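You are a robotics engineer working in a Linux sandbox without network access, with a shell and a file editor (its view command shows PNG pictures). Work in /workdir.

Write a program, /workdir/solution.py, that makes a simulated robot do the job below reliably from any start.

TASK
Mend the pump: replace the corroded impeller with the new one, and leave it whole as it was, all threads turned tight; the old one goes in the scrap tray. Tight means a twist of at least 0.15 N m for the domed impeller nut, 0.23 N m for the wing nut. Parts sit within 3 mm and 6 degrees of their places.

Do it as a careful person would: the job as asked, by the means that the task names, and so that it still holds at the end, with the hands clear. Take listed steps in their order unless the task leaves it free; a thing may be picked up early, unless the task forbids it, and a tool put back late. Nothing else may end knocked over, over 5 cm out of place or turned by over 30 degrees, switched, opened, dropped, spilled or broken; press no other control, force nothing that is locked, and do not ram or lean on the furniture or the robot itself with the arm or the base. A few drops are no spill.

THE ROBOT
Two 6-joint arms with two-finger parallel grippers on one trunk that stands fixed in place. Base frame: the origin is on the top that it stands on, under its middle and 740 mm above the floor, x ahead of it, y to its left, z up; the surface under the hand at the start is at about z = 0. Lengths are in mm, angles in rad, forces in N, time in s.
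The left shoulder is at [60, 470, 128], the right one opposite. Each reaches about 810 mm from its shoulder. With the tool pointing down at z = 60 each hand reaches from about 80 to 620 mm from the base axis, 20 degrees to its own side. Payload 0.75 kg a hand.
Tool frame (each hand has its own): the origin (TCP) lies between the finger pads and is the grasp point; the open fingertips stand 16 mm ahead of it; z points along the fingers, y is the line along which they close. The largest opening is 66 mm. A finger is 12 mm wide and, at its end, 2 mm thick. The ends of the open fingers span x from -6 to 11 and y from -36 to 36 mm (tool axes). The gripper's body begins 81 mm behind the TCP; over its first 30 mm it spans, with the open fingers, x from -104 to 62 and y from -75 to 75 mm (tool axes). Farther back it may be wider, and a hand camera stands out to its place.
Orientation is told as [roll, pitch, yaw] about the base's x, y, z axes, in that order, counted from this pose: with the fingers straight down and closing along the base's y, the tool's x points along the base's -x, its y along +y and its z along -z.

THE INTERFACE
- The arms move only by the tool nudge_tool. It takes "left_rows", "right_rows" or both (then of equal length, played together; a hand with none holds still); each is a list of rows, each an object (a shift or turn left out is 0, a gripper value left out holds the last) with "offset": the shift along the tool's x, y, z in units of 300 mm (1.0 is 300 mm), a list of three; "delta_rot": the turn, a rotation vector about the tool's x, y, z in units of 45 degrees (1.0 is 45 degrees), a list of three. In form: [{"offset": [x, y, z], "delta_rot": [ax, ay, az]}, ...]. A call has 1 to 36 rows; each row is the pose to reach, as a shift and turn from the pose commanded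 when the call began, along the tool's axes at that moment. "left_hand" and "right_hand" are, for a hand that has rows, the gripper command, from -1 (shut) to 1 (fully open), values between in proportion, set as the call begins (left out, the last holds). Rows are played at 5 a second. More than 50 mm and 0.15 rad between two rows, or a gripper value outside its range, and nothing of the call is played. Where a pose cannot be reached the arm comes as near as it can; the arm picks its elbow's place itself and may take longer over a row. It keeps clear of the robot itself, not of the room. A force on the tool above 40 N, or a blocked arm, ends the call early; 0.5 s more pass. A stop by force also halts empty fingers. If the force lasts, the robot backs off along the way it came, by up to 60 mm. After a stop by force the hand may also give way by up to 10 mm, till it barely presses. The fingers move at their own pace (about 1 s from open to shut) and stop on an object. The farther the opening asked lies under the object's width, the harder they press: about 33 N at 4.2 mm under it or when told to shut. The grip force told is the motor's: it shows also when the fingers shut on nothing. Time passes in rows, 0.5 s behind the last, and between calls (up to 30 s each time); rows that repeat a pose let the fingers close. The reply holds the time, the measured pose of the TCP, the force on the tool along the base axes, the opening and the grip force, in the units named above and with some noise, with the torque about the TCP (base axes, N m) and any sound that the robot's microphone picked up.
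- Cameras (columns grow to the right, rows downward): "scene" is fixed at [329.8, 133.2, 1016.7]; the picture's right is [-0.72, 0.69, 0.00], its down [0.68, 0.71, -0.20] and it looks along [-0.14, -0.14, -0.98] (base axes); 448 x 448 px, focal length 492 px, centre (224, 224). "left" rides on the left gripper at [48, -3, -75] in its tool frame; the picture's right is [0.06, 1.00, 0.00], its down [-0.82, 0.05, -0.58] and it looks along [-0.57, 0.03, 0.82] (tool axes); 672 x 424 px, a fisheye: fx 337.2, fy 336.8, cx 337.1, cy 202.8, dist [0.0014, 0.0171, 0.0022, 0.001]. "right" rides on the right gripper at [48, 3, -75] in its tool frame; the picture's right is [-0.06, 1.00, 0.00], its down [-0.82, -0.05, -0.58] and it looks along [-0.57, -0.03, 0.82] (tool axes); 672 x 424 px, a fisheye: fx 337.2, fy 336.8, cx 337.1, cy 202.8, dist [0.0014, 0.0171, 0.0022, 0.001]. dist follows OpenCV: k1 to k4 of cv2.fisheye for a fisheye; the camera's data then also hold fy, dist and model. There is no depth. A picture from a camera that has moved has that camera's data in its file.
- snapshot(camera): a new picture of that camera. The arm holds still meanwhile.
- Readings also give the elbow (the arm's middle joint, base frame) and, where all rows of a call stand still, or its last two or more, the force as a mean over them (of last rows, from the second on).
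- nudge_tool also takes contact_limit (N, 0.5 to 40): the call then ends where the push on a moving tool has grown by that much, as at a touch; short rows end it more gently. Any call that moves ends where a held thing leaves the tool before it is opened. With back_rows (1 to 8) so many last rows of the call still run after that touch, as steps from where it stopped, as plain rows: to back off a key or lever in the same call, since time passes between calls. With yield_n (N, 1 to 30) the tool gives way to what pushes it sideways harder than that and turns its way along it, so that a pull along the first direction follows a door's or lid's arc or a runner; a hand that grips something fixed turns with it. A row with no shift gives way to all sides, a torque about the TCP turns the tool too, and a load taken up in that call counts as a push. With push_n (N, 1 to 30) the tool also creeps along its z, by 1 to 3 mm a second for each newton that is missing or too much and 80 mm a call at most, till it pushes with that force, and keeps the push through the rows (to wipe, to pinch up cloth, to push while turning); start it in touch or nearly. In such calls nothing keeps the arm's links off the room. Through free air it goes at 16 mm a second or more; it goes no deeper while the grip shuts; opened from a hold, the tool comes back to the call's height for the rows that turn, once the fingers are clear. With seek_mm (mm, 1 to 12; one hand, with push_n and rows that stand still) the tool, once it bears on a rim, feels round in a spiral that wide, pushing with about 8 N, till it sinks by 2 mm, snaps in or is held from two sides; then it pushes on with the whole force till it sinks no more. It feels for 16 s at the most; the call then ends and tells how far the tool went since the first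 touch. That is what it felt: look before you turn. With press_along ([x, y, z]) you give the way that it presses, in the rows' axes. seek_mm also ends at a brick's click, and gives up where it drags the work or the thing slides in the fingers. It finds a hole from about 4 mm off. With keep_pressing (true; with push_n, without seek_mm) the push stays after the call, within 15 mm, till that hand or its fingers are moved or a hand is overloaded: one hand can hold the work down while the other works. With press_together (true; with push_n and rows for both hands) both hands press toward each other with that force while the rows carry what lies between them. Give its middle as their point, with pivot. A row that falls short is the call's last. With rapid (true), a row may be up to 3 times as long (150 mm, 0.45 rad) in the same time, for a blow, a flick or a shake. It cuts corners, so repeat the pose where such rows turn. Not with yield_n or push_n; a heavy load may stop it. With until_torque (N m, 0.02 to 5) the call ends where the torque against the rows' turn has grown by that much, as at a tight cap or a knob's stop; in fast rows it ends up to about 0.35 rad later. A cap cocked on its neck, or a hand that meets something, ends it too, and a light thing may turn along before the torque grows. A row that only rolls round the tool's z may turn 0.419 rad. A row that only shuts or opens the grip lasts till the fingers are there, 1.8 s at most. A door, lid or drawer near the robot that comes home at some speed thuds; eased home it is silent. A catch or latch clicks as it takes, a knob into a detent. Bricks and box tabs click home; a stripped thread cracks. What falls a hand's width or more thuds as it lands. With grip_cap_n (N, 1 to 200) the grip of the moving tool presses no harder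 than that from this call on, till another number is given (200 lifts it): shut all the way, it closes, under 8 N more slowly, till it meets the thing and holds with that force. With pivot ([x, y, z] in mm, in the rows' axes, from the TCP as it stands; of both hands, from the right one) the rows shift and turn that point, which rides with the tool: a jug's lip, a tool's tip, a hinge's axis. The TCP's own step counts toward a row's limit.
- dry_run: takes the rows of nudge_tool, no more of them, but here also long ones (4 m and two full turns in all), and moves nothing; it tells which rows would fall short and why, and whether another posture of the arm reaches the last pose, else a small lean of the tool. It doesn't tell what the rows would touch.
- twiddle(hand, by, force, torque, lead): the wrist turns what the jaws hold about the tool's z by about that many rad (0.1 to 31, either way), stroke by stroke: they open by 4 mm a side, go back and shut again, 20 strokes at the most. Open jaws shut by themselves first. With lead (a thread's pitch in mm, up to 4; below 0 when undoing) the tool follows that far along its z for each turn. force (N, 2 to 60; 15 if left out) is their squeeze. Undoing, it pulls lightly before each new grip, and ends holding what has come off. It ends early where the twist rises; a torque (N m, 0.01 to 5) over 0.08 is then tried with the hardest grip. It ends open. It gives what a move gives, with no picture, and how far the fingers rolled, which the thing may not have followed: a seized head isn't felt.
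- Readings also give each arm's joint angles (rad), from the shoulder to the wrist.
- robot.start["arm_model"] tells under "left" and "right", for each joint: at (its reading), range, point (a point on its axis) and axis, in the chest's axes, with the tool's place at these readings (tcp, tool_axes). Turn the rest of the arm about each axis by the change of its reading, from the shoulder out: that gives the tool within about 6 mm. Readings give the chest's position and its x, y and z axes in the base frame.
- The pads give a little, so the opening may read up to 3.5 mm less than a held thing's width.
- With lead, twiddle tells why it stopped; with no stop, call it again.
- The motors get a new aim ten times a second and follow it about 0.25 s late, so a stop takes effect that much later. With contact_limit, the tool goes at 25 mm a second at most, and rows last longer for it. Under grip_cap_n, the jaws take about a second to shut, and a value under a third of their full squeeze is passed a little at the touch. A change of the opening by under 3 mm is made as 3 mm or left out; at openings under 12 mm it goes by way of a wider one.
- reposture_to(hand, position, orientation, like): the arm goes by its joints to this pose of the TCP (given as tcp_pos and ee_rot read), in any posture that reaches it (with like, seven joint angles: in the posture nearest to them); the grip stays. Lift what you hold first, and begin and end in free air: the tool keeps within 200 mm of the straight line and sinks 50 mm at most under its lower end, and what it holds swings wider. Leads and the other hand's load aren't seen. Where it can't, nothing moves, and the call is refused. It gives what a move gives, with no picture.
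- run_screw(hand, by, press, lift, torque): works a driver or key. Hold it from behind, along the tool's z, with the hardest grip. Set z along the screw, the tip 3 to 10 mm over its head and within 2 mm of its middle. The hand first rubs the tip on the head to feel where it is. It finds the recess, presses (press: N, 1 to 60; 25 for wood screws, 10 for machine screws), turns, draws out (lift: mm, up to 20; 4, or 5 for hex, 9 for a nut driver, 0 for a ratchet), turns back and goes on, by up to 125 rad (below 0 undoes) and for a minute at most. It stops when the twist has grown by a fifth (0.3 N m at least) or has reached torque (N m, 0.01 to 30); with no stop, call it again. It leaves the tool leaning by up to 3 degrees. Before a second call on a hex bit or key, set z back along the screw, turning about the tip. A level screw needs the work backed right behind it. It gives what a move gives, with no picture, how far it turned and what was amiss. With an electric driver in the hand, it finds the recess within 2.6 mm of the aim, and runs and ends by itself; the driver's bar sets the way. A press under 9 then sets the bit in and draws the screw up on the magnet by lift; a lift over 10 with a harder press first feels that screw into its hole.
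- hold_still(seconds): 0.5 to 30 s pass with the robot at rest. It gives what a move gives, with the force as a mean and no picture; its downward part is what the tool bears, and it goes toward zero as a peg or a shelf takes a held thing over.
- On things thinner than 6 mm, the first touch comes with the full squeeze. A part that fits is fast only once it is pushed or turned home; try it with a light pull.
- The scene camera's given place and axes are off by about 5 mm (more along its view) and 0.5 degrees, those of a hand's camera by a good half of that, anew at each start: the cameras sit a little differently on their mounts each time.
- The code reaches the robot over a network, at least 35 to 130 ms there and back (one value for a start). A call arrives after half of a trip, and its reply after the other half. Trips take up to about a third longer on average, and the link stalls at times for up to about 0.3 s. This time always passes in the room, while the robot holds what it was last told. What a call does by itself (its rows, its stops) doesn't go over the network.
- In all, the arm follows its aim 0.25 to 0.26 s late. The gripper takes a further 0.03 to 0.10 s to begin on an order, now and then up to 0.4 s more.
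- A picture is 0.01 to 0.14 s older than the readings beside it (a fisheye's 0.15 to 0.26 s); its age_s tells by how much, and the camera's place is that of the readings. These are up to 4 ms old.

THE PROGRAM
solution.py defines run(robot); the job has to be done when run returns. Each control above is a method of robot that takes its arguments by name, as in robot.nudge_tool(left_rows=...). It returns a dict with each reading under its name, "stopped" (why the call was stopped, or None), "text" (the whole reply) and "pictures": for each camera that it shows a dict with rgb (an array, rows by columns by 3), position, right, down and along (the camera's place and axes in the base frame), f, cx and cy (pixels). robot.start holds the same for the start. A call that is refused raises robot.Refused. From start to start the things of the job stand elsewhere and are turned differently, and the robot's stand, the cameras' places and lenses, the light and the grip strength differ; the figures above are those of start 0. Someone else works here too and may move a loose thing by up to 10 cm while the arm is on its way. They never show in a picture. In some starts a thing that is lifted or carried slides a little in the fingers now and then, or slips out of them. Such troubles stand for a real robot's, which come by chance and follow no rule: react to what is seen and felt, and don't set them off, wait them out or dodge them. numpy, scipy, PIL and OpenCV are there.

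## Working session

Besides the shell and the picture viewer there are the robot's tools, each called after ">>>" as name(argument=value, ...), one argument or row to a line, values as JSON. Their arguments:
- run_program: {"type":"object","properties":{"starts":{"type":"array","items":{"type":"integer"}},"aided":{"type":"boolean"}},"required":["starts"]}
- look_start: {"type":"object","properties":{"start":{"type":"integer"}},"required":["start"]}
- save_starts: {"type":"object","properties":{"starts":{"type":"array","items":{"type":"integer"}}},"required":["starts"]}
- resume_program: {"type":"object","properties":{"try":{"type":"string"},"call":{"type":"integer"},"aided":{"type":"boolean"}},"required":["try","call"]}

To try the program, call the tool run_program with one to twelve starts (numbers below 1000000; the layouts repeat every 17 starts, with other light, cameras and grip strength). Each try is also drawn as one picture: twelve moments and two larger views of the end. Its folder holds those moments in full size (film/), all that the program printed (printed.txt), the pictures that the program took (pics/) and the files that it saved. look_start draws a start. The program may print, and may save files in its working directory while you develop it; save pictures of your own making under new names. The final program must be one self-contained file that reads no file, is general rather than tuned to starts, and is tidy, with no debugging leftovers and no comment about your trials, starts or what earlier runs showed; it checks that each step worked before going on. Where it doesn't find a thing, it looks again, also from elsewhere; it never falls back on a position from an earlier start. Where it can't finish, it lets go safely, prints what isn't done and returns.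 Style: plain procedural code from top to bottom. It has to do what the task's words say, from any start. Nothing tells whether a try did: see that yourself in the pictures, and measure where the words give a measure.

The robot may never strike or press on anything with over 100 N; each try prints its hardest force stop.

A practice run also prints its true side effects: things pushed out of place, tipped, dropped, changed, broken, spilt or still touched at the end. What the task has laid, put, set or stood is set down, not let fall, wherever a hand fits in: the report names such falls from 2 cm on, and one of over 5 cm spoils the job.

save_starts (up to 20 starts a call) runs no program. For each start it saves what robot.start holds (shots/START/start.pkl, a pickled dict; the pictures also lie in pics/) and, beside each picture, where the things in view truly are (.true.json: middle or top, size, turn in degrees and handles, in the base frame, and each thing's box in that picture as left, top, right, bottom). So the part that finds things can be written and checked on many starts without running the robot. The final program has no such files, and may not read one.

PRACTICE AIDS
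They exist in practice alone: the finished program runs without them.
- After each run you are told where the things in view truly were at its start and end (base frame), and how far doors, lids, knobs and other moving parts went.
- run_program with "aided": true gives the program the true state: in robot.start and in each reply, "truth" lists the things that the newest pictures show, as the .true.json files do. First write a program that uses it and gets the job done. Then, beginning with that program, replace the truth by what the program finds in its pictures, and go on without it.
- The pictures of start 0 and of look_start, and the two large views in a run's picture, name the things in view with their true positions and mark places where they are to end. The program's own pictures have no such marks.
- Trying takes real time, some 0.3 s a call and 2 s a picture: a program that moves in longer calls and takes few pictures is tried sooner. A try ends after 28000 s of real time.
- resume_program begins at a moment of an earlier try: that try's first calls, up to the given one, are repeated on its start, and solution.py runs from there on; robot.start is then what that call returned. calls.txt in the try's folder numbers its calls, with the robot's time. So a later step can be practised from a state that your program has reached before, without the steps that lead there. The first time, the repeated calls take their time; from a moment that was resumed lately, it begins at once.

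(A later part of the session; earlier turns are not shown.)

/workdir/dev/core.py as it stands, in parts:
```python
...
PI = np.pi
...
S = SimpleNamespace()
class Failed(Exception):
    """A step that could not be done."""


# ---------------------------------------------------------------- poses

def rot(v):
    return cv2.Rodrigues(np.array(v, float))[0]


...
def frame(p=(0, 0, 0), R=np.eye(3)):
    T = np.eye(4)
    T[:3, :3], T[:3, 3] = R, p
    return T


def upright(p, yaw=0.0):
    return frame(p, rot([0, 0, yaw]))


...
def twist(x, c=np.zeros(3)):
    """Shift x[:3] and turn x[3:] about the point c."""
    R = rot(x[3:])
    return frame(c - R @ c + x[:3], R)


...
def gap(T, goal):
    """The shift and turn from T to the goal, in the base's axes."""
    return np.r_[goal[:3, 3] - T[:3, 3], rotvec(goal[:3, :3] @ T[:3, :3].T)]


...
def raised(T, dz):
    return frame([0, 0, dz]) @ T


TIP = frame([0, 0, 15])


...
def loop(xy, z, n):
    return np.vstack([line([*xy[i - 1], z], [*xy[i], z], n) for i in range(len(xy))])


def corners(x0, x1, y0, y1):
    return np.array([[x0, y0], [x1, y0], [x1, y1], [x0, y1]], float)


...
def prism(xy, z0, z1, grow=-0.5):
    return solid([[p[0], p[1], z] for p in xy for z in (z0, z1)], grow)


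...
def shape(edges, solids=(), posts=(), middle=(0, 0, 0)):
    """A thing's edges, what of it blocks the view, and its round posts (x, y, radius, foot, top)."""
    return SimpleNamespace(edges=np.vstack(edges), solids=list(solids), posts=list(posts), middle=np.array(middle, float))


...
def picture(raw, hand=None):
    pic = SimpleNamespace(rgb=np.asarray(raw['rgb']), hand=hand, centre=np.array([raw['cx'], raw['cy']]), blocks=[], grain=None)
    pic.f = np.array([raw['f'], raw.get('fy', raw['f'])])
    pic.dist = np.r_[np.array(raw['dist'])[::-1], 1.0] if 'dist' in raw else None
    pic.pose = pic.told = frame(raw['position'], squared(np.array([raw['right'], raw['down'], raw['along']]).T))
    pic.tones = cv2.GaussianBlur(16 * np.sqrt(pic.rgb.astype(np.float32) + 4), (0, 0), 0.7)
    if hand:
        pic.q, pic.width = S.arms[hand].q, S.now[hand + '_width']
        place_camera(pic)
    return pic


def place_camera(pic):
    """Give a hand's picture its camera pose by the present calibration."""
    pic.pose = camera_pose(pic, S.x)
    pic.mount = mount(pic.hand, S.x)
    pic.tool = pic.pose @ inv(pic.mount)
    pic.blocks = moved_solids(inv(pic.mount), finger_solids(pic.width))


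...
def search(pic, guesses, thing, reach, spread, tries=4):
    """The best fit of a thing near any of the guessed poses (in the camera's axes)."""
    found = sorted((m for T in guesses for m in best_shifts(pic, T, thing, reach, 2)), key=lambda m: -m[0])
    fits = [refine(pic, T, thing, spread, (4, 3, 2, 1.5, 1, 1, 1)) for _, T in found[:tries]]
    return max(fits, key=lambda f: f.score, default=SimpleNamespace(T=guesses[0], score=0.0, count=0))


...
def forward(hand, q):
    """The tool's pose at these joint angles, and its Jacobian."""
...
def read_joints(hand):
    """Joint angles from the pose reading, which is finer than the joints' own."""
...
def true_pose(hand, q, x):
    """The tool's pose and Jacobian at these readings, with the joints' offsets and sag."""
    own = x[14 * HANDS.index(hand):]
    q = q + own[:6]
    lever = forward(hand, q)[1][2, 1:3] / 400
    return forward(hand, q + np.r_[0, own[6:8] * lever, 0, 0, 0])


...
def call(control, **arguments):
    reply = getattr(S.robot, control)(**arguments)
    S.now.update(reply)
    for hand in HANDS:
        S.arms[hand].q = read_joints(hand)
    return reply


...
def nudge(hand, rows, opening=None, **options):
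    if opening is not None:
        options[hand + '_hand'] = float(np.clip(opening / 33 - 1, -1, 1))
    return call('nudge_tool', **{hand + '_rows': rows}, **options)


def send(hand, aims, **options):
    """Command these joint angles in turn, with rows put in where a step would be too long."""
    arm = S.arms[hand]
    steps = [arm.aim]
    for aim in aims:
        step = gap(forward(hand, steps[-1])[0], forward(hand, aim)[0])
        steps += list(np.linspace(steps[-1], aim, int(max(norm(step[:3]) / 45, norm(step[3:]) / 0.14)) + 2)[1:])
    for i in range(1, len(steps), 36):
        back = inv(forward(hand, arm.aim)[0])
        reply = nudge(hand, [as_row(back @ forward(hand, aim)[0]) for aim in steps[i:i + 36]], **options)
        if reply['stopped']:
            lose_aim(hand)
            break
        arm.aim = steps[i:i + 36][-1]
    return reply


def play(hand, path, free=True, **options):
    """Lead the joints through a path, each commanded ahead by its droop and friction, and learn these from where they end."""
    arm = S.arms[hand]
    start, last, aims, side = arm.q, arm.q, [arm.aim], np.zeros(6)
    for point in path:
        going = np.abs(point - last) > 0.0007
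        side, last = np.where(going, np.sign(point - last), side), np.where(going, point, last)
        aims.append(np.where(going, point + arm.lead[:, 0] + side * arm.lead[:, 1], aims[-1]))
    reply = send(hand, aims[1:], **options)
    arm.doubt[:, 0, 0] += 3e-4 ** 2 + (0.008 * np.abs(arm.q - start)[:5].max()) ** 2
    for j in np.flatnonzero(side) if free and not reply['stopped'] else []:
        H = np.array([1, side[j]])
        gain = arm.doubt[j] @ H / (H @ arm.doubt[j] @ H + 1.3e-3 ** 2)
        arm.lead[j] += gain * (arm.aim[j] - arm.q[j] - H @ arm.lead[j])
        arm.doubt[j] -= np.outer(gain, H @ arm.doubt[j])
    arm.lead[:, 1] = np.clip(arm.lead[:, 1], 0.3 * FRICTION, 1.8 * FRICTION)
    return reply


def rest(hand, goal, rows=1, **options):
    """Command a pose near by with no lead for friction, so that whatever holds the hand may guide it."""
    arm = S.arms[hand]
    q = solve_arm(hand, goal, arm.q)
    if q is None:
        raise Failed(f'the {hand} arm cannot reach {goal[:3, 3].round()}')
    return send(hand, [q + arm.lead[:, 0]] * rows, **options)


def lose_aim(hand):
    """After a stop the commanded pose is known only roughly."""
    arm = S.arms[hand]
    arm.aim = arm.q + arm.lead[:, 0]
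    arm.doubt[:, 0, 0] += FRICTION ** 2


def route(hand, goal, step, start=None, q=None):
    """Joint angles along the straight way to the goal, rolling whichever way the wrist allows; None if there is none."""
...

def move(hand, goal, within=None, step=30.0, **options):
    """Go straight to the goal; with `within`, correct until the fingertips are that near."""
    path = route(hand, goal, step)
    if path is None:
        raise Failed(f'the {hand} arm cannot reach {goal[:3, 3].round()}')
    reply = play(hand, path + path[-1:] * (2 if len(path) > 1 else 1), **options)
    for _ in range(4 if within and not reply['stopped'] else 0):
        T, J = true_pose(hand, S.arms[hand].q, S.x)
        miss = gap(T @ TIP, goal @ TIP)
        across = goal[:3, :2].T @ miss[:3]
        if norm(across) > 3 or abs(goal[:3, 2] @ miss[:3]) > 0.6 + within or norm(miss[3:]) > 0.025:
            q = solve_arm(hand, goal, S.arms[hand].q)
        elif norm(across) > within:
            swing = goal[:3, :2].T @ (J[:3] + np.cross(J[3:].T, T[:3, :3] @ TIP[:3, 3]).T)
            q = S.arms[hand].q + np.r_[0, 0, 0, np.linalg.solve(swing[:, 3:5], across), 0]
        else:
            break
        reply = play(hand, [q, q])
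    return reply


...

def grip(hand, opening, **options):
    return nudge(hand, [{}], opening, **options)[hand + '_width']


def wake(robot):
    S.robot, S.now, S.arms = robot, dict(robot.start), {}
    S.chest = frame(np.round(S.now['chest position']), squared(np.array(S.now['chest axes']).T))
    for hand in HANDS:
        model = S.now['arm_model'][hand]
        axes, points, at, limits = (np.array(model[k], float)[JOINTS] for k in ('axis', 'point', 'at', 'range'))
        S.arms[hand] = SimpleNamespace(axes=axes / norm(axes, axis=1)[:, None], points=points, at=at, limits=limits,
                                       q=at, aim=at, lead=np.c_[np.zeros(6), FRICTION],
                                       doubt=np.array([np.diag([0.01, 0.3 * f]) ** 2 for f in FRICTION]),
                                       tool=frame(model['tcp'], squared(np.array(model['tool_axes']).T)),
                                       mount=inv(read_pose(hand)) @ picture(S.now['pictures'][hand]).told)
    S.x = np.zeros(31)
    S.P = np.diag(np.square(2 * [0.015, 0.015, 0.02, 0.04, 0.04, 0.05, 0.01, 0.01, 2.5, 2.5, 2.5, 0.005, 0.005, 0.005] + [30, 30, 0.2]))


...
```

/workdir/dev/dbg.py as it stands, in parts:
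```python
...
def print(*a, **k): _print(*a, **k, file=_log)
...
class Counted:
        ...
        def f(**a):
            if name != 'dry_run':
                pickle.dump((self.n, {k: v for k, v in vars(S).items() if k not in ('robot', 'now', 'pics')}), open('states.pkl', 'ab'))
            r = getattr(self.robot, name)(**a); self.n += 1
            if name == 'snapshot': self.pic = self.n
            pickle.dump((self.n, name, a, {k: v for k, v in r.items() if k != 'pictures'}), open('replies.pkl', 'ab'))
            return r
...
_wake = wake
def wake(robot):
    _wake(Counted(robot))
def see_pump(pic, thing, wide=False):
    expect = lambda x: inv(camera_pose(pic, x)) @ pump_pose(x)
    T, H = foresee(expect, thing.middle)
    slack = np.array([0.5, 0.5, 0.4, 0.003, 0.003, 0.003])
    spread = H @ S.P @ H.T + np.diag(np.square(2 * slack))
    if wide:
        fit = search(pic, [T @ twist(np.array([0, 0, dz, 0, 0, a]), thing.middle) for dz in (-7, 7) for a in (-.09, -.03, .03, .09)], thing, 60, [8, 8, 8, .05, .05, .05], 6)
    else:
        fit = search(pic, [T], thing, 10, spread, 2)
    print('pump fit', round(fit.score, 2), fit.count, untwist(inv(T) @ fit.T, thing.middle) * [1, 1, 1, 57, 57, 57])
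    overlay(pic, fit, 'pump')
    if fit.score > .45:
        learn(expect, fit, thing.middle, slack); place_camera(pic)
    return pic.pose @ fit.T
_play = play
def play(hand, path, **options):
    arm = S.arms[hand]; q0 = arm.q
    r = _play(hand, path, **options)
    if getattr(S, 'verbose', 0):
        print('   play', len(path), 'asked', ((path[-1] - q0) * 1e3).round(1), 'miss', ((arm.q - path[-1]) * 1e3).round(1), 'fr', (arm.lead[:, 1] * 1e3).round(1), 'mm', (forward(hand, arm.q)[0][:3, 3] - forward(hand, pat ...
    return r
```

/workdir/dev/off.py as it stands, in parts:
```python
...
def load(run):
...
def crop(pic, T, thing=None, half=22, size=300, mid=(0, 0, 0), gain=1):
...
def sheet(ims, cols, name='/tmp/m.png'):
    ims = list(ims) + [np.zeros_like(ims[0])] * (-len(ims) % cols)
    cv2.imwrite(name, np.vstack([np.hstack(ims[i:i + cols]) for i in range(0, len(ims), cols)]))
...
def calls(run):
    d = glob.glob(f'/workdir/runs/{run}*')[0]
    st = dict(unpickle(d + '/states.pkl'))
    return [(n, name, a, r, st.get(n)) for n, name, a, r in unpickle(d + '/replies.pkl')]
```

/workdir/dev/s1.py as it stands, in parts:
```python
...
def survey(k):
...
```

View /tmp/m.png

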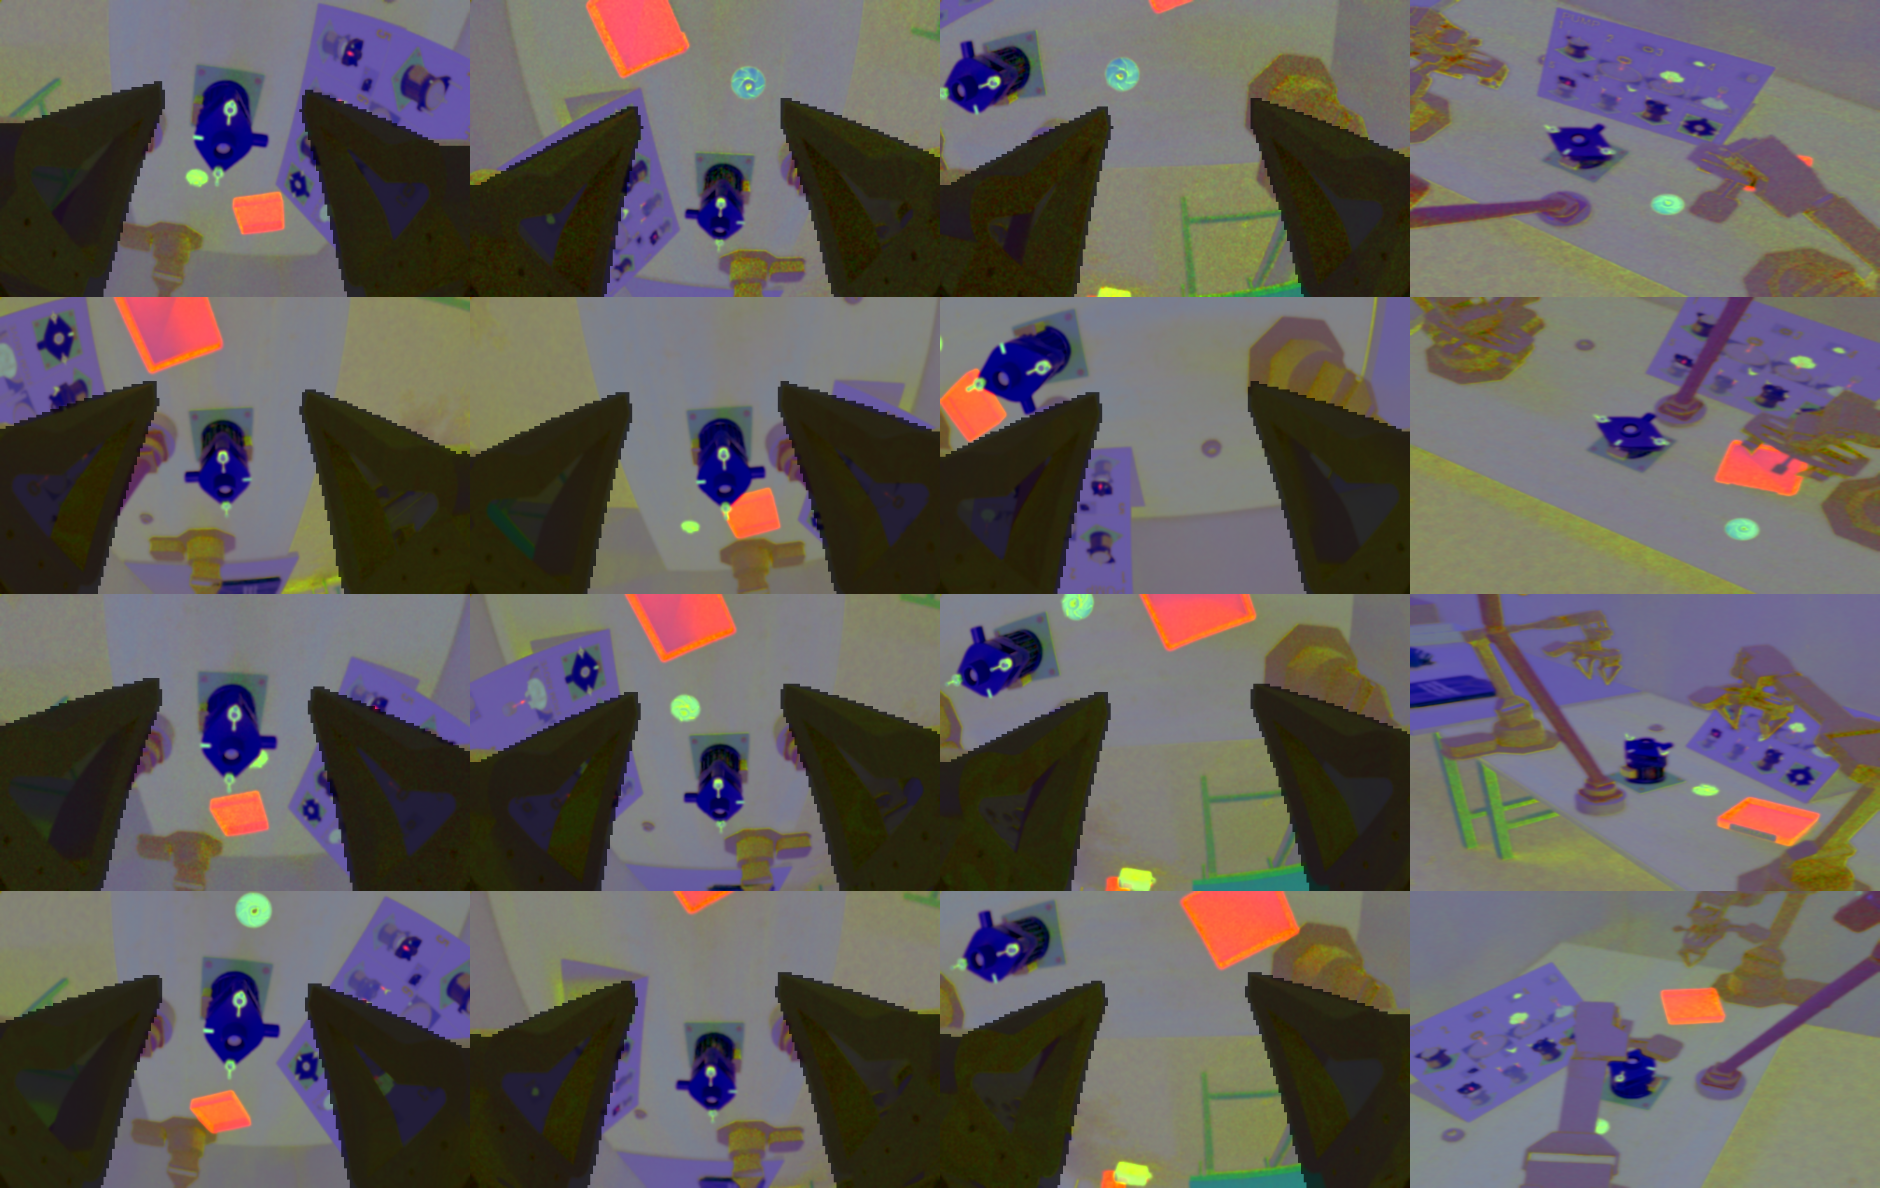

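```bash
cd /workdir/dev; cat > s2.py <<'E'
from s1 import *
pics = load('015_start6') + load('017_start6') + load('018_start6')
for i, p in enumerate(pics): print(i, p.name, p.tag, p.hand, getattr(p, 'tool', np.eye(4))[:3, 3].round(), round(p.width), end=' | ')
a = S.arms['left']; print(); print(a.points, a.limits, a.at, a.tool)
for run in ('020_start6', '022_start6'):
    L = []
    cs = calls(run)
    for (n, name, arg, r, st), nxt in zip(cs, cs[1:]):
        if name == 'nudge_tool' and nxt[4] and r['left_gripper_force'] > 20:
            arm = nxt[4]['arms']['left']; L.append((arm.aim[5] - arm.q[5] - arm.lead[5, 0], r['left_torque'][2], r['left_gripper_force']))
    L = np.array(L); ok = np.abs(L[:, 0]) < .1; L = L[ok]
    c = np.polyfit(L[:, 0], L[:, 1], 1); print(run, len(L), c, np.std(L[:, 1] - np.polyval(c, L[:, 0])), L[:, 2].mean(), np.percentile(L[:, 0] * 1e3, [0, 10, 50, 90, 100]))
E
python3 s2.py
```

```text
0 015_start6:0 oldgrip left [163.  69. 139.] 40 | 1 015_start6:1 oldgrip left [163.  69. 138.] 22 | 2 015_start6:2 oldgrip left [163.  69. 146.] 22 | 3 015_start6:3 oldgrip left [163.  69. 156.] 22 | 4 015_start6:4 oldgrip left [163.  70. 165.] 22 | 5 015_start6:5 oldgrip left [163.  70. 176.] 22 | 6 015_start6:6 oldgrip left [-60. 251.  32.] 22 | 7 015_start6:7 oldgrip left [-57. 253.  62.] 45 | 8 015_start6:8 oldgrip left [-57. 251. 105.] 45 | 9 015_start6:9 shaft left [164.  72. 168.] 66 | 10 015_start6:10 shaft left [162.  69. 159.] 66 | 11 015_start6:11 shaft left [163.  69. 160.] 66 | 12 015_start6:12 shaft left [164.  69. 161.] 66 | 13 015_start6:13 shaft left [163.  59. 191.] 66 | 14 015_start6:14 right right [142.   2. 212.] 66 | 15 015_start6:15 right right [163. -13. 214.] 66 | 16 015_start6:16 right right [174.  -3. 221.] 66 | 17 015_start6:17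 new right [185. -88. 143.] 45 | 18 015_start6:18 new right [181. -69.  86.] 45 | 19 015_start6:19 new right [179. -59.  58.] 45 | 20 015_start6:20 new right [177. -49.  31.] 45 | 21 015_start6:21 new right [176. -49.  30.] 22 | 22 015_start6:22 new right [175. -51.  47.] 22 | 23 015_start6:23 new right [ 199. -100.   67.] 45 | 24 015_start6:24 new right [ 205. -134.  163.] 45 | 25 017_start6:0 new left [170.  72. 179.] 45 | 26 017_start6:1 new left [202. -86.  90.] 45 | 27 017_start6:2 new left [202. -76.  64.] 45 | 28 017_start6:3 new left [201. -77.  51.] 45 | 29 017_start6:4 new left [196. -87.  30.] 45 | 30 017_start6:5 new left [196. -87.  30.] 22 | 31 017_start6:6 new left [167.  19. 189.] 22 | 32 017_start6:7 new left [161.  68. 179.] 22 | 33 017_start6:8 new left [161.  69. 156.] 22 | 34 017_start6:9 new left [160.  71. 175.] 36 | 35 017_start6:10 newon left [154.  69. 173.] 66 | 36 017_start6:11 newon left [160.  69. 157.] 66 | 37 017_start6:12 newon left [161.  69. 161.] 66 | 38 017_start6:13 newon left [161.  63. 174.] 66 | 39 018_start6:0 dome left [ 12. 183.  54.] 36 | 40 018_start6:1 dome left [ 19. 179.  18.] 36 | 41 018_start6:2 dome left [ 19. 181.  18.] 19 | 42 018_start6:3 dome left [164.  69. 184.] 19 | 43 018_start6:4 dome left [161.  69. 163.] 19 | 44 018_start6:5 dome left [165.  72. 151.] 32 | 45 018_start6:6 dome left [165.  72. 150.] 32 | 
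[[ 60.  470.  -48. ]
 [ 60.  470.    0. ]
 [129.5 386.8 286. ]
 [252.7 239.1 341. ]
 [314.3 165.3 368.5]
 [312.8 167.1 263.8]] [[-3.05  3.05]
 [-1.82  1.22]
 [ 0.03  3.11]
 [-3.05  3.05]
 [-1.83  2.2 ]
 [-3.05  3.05]] [0.88 0.17 1.13 0.   1.87 0.87] [[ -1.     0.    -0.01 311.5 ]
 [  0.     1.     0.02 168.6 ]
 [  0.01   0.02  -1.   168.8 ]
 [  0.     0.     0.     1.  ]]
020_start6 50 [-10.28   0.03] 0.11795004306458505 32.02 [-20.99 -17.78 -13.26  19.    22.57]
022_start6 106 [-5.94  0.03] 0.11713697573166525 32.02264150943396 [-32.85 -18.99  -6.33  10.55  14.75]
```

```bash
cd /workdir/dev; cat > s3.py <<'E'
from s1 import *
for run, lo, hi in (('022_start6', 0, 75),('020_start6',10,45)):
    cs = calls(run)
    out = []
    for (n, name, arg, r, st), nxt in zip(cs, cs[1:]):
        if name == 'nudge_tool' and nxt[4] and r['left_gripper_force'] > 20:
            rows = arg['left_rows']; a = rows[-1].get('delta_rot', [0, 0, 0])[2] * PI / 4
            arm = nxt[4]['arms']['left']
            if abs(a) > .05 and np.abs(rows[-1]['delta_rot'][:2]).max() == 0: out.append(f"{a:.2f}:{(st['arms']['left'].aim[5] - a - arm.q[5] - arm.lead[5, 0]) * 1e3:.0f}/{r['left_torque'][2]:.2f}")
    print(run, ' '.join(out[lo:hi]))
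pics = load('015_start6') + load('017_start6') + load('018_start6')
ims = []
for i in (8, 24, 26, 39, 25, 35):
    p = pics[i]; logs = np.log(cv2.GaussianBlur(p.rgb.astype(np.float32), (0, 0), 1.2) + 6)
    h = np.dstack([logs[..., 0] - logs[..., 1], logs[..., 1] - logs[..., 2], logs[..., 1]]) - [.19, .26, 4.7]
    ims += [cv2.resize(p.rgb[..., ::-1], (470, 297)), cv2.resize(np.clip(128 + h[..., ::-1] * [60, 250, 250], 0, 255).astype(np.uint8), (470, 297))]
sheet(ims, 4)
E
python3 s3.py
```

```text
022_start6 3.14:-3145/0.02 3.14:-6275/0.07 3.14:-6271/0.05 3.14:-6268/0.04 3.14:-6273/0.10 3.14:-6276/0.02 3.14:-6272/0.02 3.14:-6272/0.06 3.14:-6271/0.06 3.14:-6272/0.07 3.14:-6270/0.09 2.60:-2614/0.08 0.12:-130/0.10 0.12:-130/0.06 0.12:-126/0.10 0.12:-132/0.07 0.12:-126/0.07 0.12:-135/0.11 0.12:-136/0.19 0.12:-131/0.16 0.12:-135/0.16 0.12:-134/0.17 0.12:-138/0.23 0.12:-139/0.28 0.12:-140/0.37 0.12:-143/0.52 0.12:-151/0.66 3.14:-3145/0.04 3.14:-6281/0.09 3.14:-6273/0.05 3.14:-6273/0.06 3.14:-6270/0.04 3.14:-6273/0.04 3.14:-6278/0.05 3.14:-6271/0.10 3.14:-6279/0.02 3.14:-6275/0.05 3.14:-6278/0.05 2.60:-2617/0.07 0.12:-134/0.06 0.12:-131/0.07 0.12:-134/0.05 0.12:-134/0.09 0.12:-136/0.09 0.12:-137/0.14 0.12:-138/0.24 0.12:-138/0.19 0.12:-137/0.18 0.12:-142/0.26 0.12:-141/0.35 0.12:-146/0.47 0.12:-145/0.54 0.12:-153/0.59
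020_start6 0.40:-414/0.08 0.40:-413/0.29 0.40:-418/0.25 0.40:-415/0.26 0.40:-415/0.24 0.40:-412/0.20 -0.30:321/-0.22 -0.30:323/-0.24 -0.30:320/-0.25 0.40:-413/0.33 0.40:-412/0.23 0.40:-415/0.26 0.40:-420/0.31 0.40:-416/0.25 0.40:-415/0.22 -0.30:319/-0.24 -0.30:315/-0.21 -0.30:317/-0.21 0.40:-416/0.30 0.40:-421/0.31 0.40:-414/0.25 0.40:-418/0.29 0.40:-418/0.28 0.40:-419/0.38 -0.30:314/-0.25 -0.30:314/-0.21 -0.30:317/-0.24
```

View /tmp/m.png

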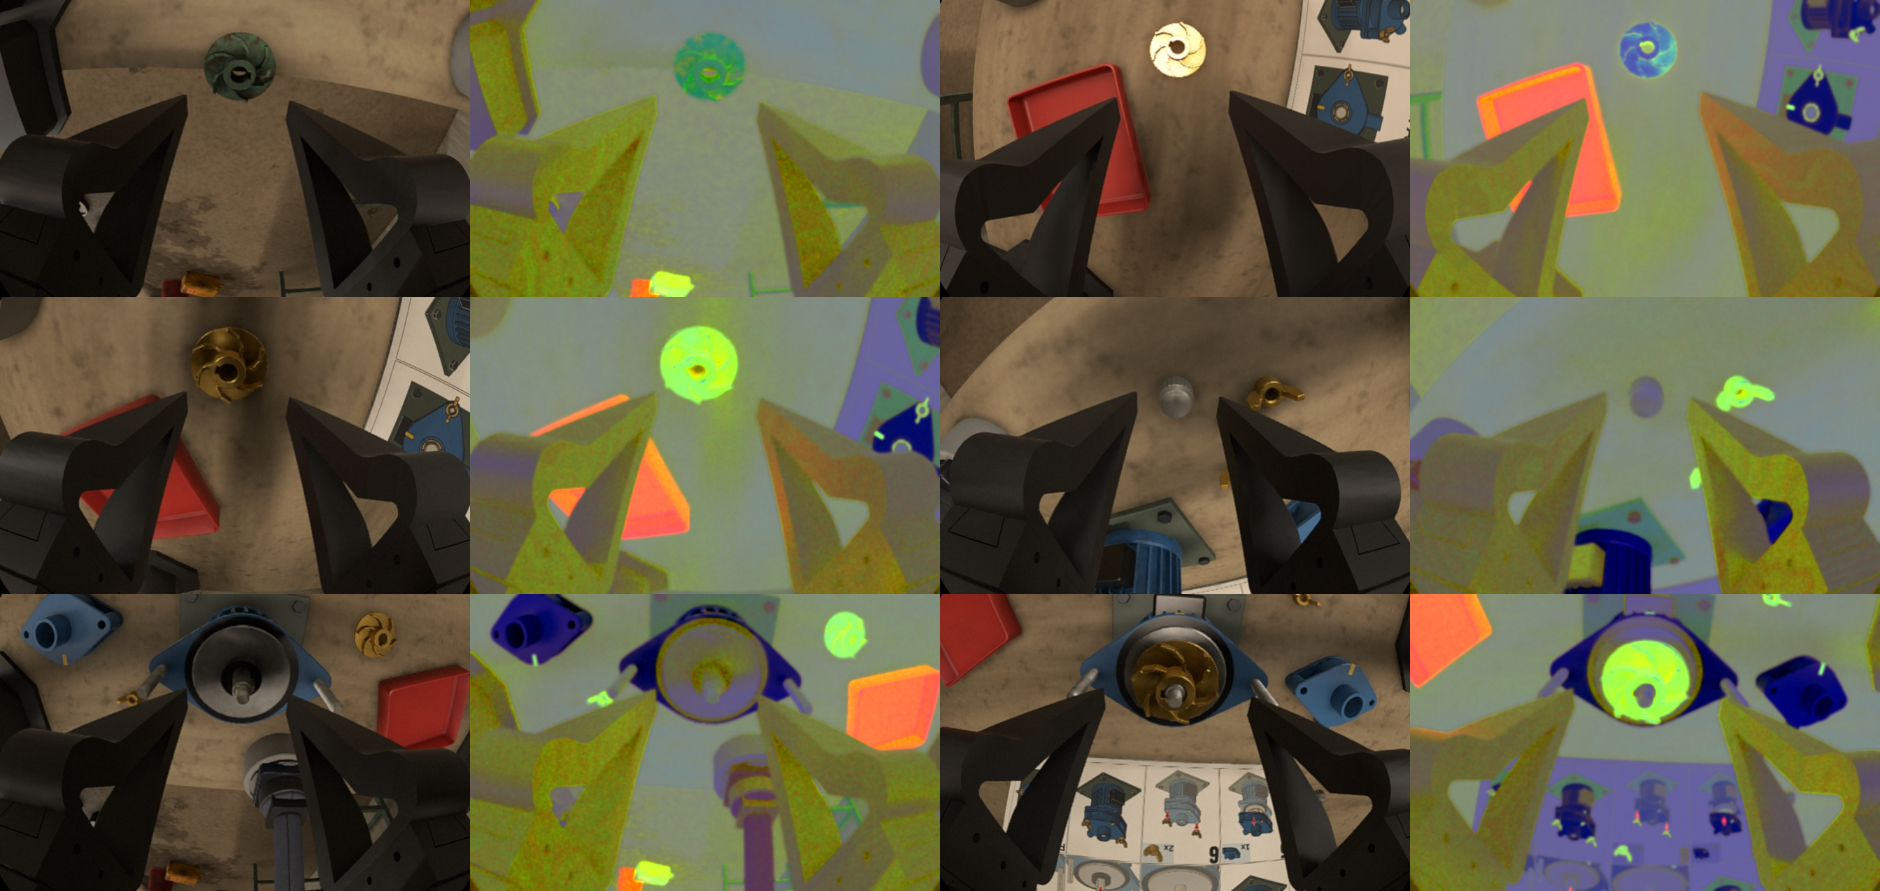

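```bash
cd /workdir; cp dev/core.py dev/core_ctx3.py; cp dev/dbg.py dev/dbg_ctx3.py; python3 - <<'E'
s=open('dev/core.py').read()
def sub(a,b):
    global s
    assert s.count(a)==1,(s.count(a),a)
    s=s.replace(a,b)
sub('''    """A step that could not be done."""
''','''    """A step that could not be done."""


class Mishap(Exception):
    """Something went wrong that another try may mend."""
''')
sub('''TIP = frame([0, 0, 15])
''','''def at_height(T, z):
    return raised(T, z - T[2, 3])


def swung(T, yaw):
    """The pose turned about the vertical through its origin."""
    return frame(T[:3, 3], rot([0, 0, yaw]) @ T[:3, :3])


TIP = frame([0, 0, 15])
''')
sub('''centre=np.array([raw['cx'], raw['cy']]), blocks=[], grain=None)''','''centre=np.array([raw['cx'], raw['cy']]),
                          blocks=[], grain=None, tints=None)''')
sub('''    S.now.update(reply)
''' , '''    S.now.update(reply)
''')
sub('''    return call('nudge_tool', **{hand + '_rows': rows}, **options)
''','''    reply = call('nudge_tool', **{hand + '_rows': rows}, **options)
    if reply['stopped']:
        lose_aim(hand)
    part = load(hand)
    if part and reply[hand + '_width'] < 10:
        part.T, part.hand, part.lost = where(part), None, True
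        raise Mishap(f'the {part.name} slipped out of the fingers')
    if reply['stopped']:
        raise Mishap(reply['stopped'])
    return reply
''')
sub('''        if reply['stopped']:
            lose_aim(hand)
            break
        arm.aim = steps''','''        arm.aim = steps''')
sub("if free and not reply['stopped'] else []","if free else []")
i=s.index('def rest(hand'); j=s.index('def lose_aim')
s=s[:i]+'''def relax(hand, rows=1, **options):
    """Command the pose that the hand has, so that it presses on nothing."""
    arm = S.arms[hand]
    return send(hand, [arm.q + arm.lead[:, 0]] * rows, **options)


'''+s[j:]
i=s.index('def move(hand'); j=s.index('def grip(hand')
s=s[:i]+'''def move(hand, goal, step=30.0, **options):
    """Go straight to the goal."""
    path = route(hand, goal, step)
    if path is None:
        raise Mishap(f'the {hand} arm cannot reach {goal[:3, 3].round()}')
    return play(hand, path + path[-1:] * (2 if len(path) > 1 else 1), **options)


def trim(hand, goal, within):
    """Correct until the fingertips are that near the goal; the wrist, which has the least friction, does the fine part."""
    arm = S.arms[hand]
    for _ in range(5):
        T, J = true_pose(hand, arm.q, S.x)
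        miss = gap(T @ TIP, goal @ TIP)
        across = goal[:3, :2].T @ miss[:3]
        if norm(across) > 3 or abs(goal[:3, 2] @ miss[:3]) > 0.6 + within or norm(miss[3:]) > 0.025:
            move(hand, goal, 8)
        elif norm(across) > within:
            swing = goal[:3, :2].T @ (J[:3] + np.cross(J[3:].T, T[:3, :3] @ TIP[:3, 3]).T)
            play(hand, [arm.q + np.r_[0, 0, 0, np.linalg.solve(swing[:, 3:5], across), 0]] * 2)
        else:
            return


def spin(hand):
    """Which way the last joint turns when the tool rolls forward."""
    T, J = forward(hand, S.arms[hand].q)
    return np.sign(J[3:, 5] @ T[:3, 2])


def roll(hand, angle, pitch=0.0, step=0.39, wait=0, about=0.0, **options):
    """Roll the tool about a line `about` mm along its x, following a thread of this pitch; a positive angle screws in."""
    arm = S.arms[hand]
    n = int(abs(angle) / step) + 1
    turned = lambda a: twist(np.array([0, 0, a * pitch / (2 * PI), 0, 0, a]), np.array([about, 0, 0]))
    rows = [{'offset': (turned(a)[:3, 3] / 300).tolist(), 'delta_rot': [0, 0, a * 4 / PI]} for a in np.arange(1, n + 1) * angle / n]
    reply = nudge(hand, [{}] * wait + rows, **options)
    goal = forward(hand, arm.aim)[0] @ turned(angle)
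    arm.aim = arm.aim + [0, 0, 0, 0, 0, spin(hand) * angle]
    for _ in range(2):
        T, J = forward(hand, arm.aim)
        arm.aim = arm.aim + np.linalg.solve(J, gap(T, goal))
    return reply


'''+s[j:]
i=s.index('def grip(hand'); j=s.index('def wake(')
s=s[:i]+s[j:]
sub('''    S.x = np.zeros(31)
''','''        S.arms[hand].q = S.arms[hand].aim = read_joints(hand)
    S.x = np.zeros(31)
''')
sub('''    place_camera(pic)
    return fit
''','''    return fit.score > 0.6
''')
open('dev/core.py','w').write(s)
E
cat > dev/s4.py <<'E'
from s1 import *
# tray outline: fit its sizes on the survey pictures
def build(a=75., b=65., t=3., h=32., f=4., i=3.):
    return shape([loop(corners(-a, a, -b, b), h, 20), loop(corners(-a + t, a - t, -b + t, b - t), h, 20), loop(corners(-a + i, a - i, -b + i, b - i), f, 14), loop(corners(-a, a, -b, b), 0, 14)],
                 [prism(corners(*c), 0, h) for c in ((-a, a, -b, -b + t), (-a, a, b - t, b), (-a, -a + t, -b, b), (a - t, a, -b, b))] + [prism(corners(-a, a, -b, b), -3, f)], middle=(0, 0, 16))
views, ims = [], []
for k in (0, 2, 4, 6, 7, 8, 9, 10):
    pics, truth = survey(k); t = truth['scrap tray']; T = upright([*t['centre'][:2], 0], np.radians(t['yaw']))
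    best = max(((search(p, [inv(p.pose) @ swung(T, a) for a in (-.05, .05)], build(), 50, [8, 8, 8, .05, .05, .1]), p) for p in pics[:8]), key=lambda f: f[0].score * min(f[0].count, 170))
    print(k, best[1].name, best[0].score, best[0].count); views.append([best[1], best[0].T, [8, 8, 8, .05, .05, .1]])
    ims.append(crop(best[1], best[0].T, build(), 120, 400))
sheet(ims, 4)
E
cd dev; python3 s4.py
```

```text
0 0:1 0.6333910017799786 195
2 2:0 0.6899777365619973 151
4 4:5 0.7173315899688805 210
6 6:3 0.6101126392161602 213
7 7:2 0.6578442229966858 209
8 8:7 0.7021253500020493 202
9 9:2 0.5893099121790838 214
10 10:4 0.6834095474567099 216
```

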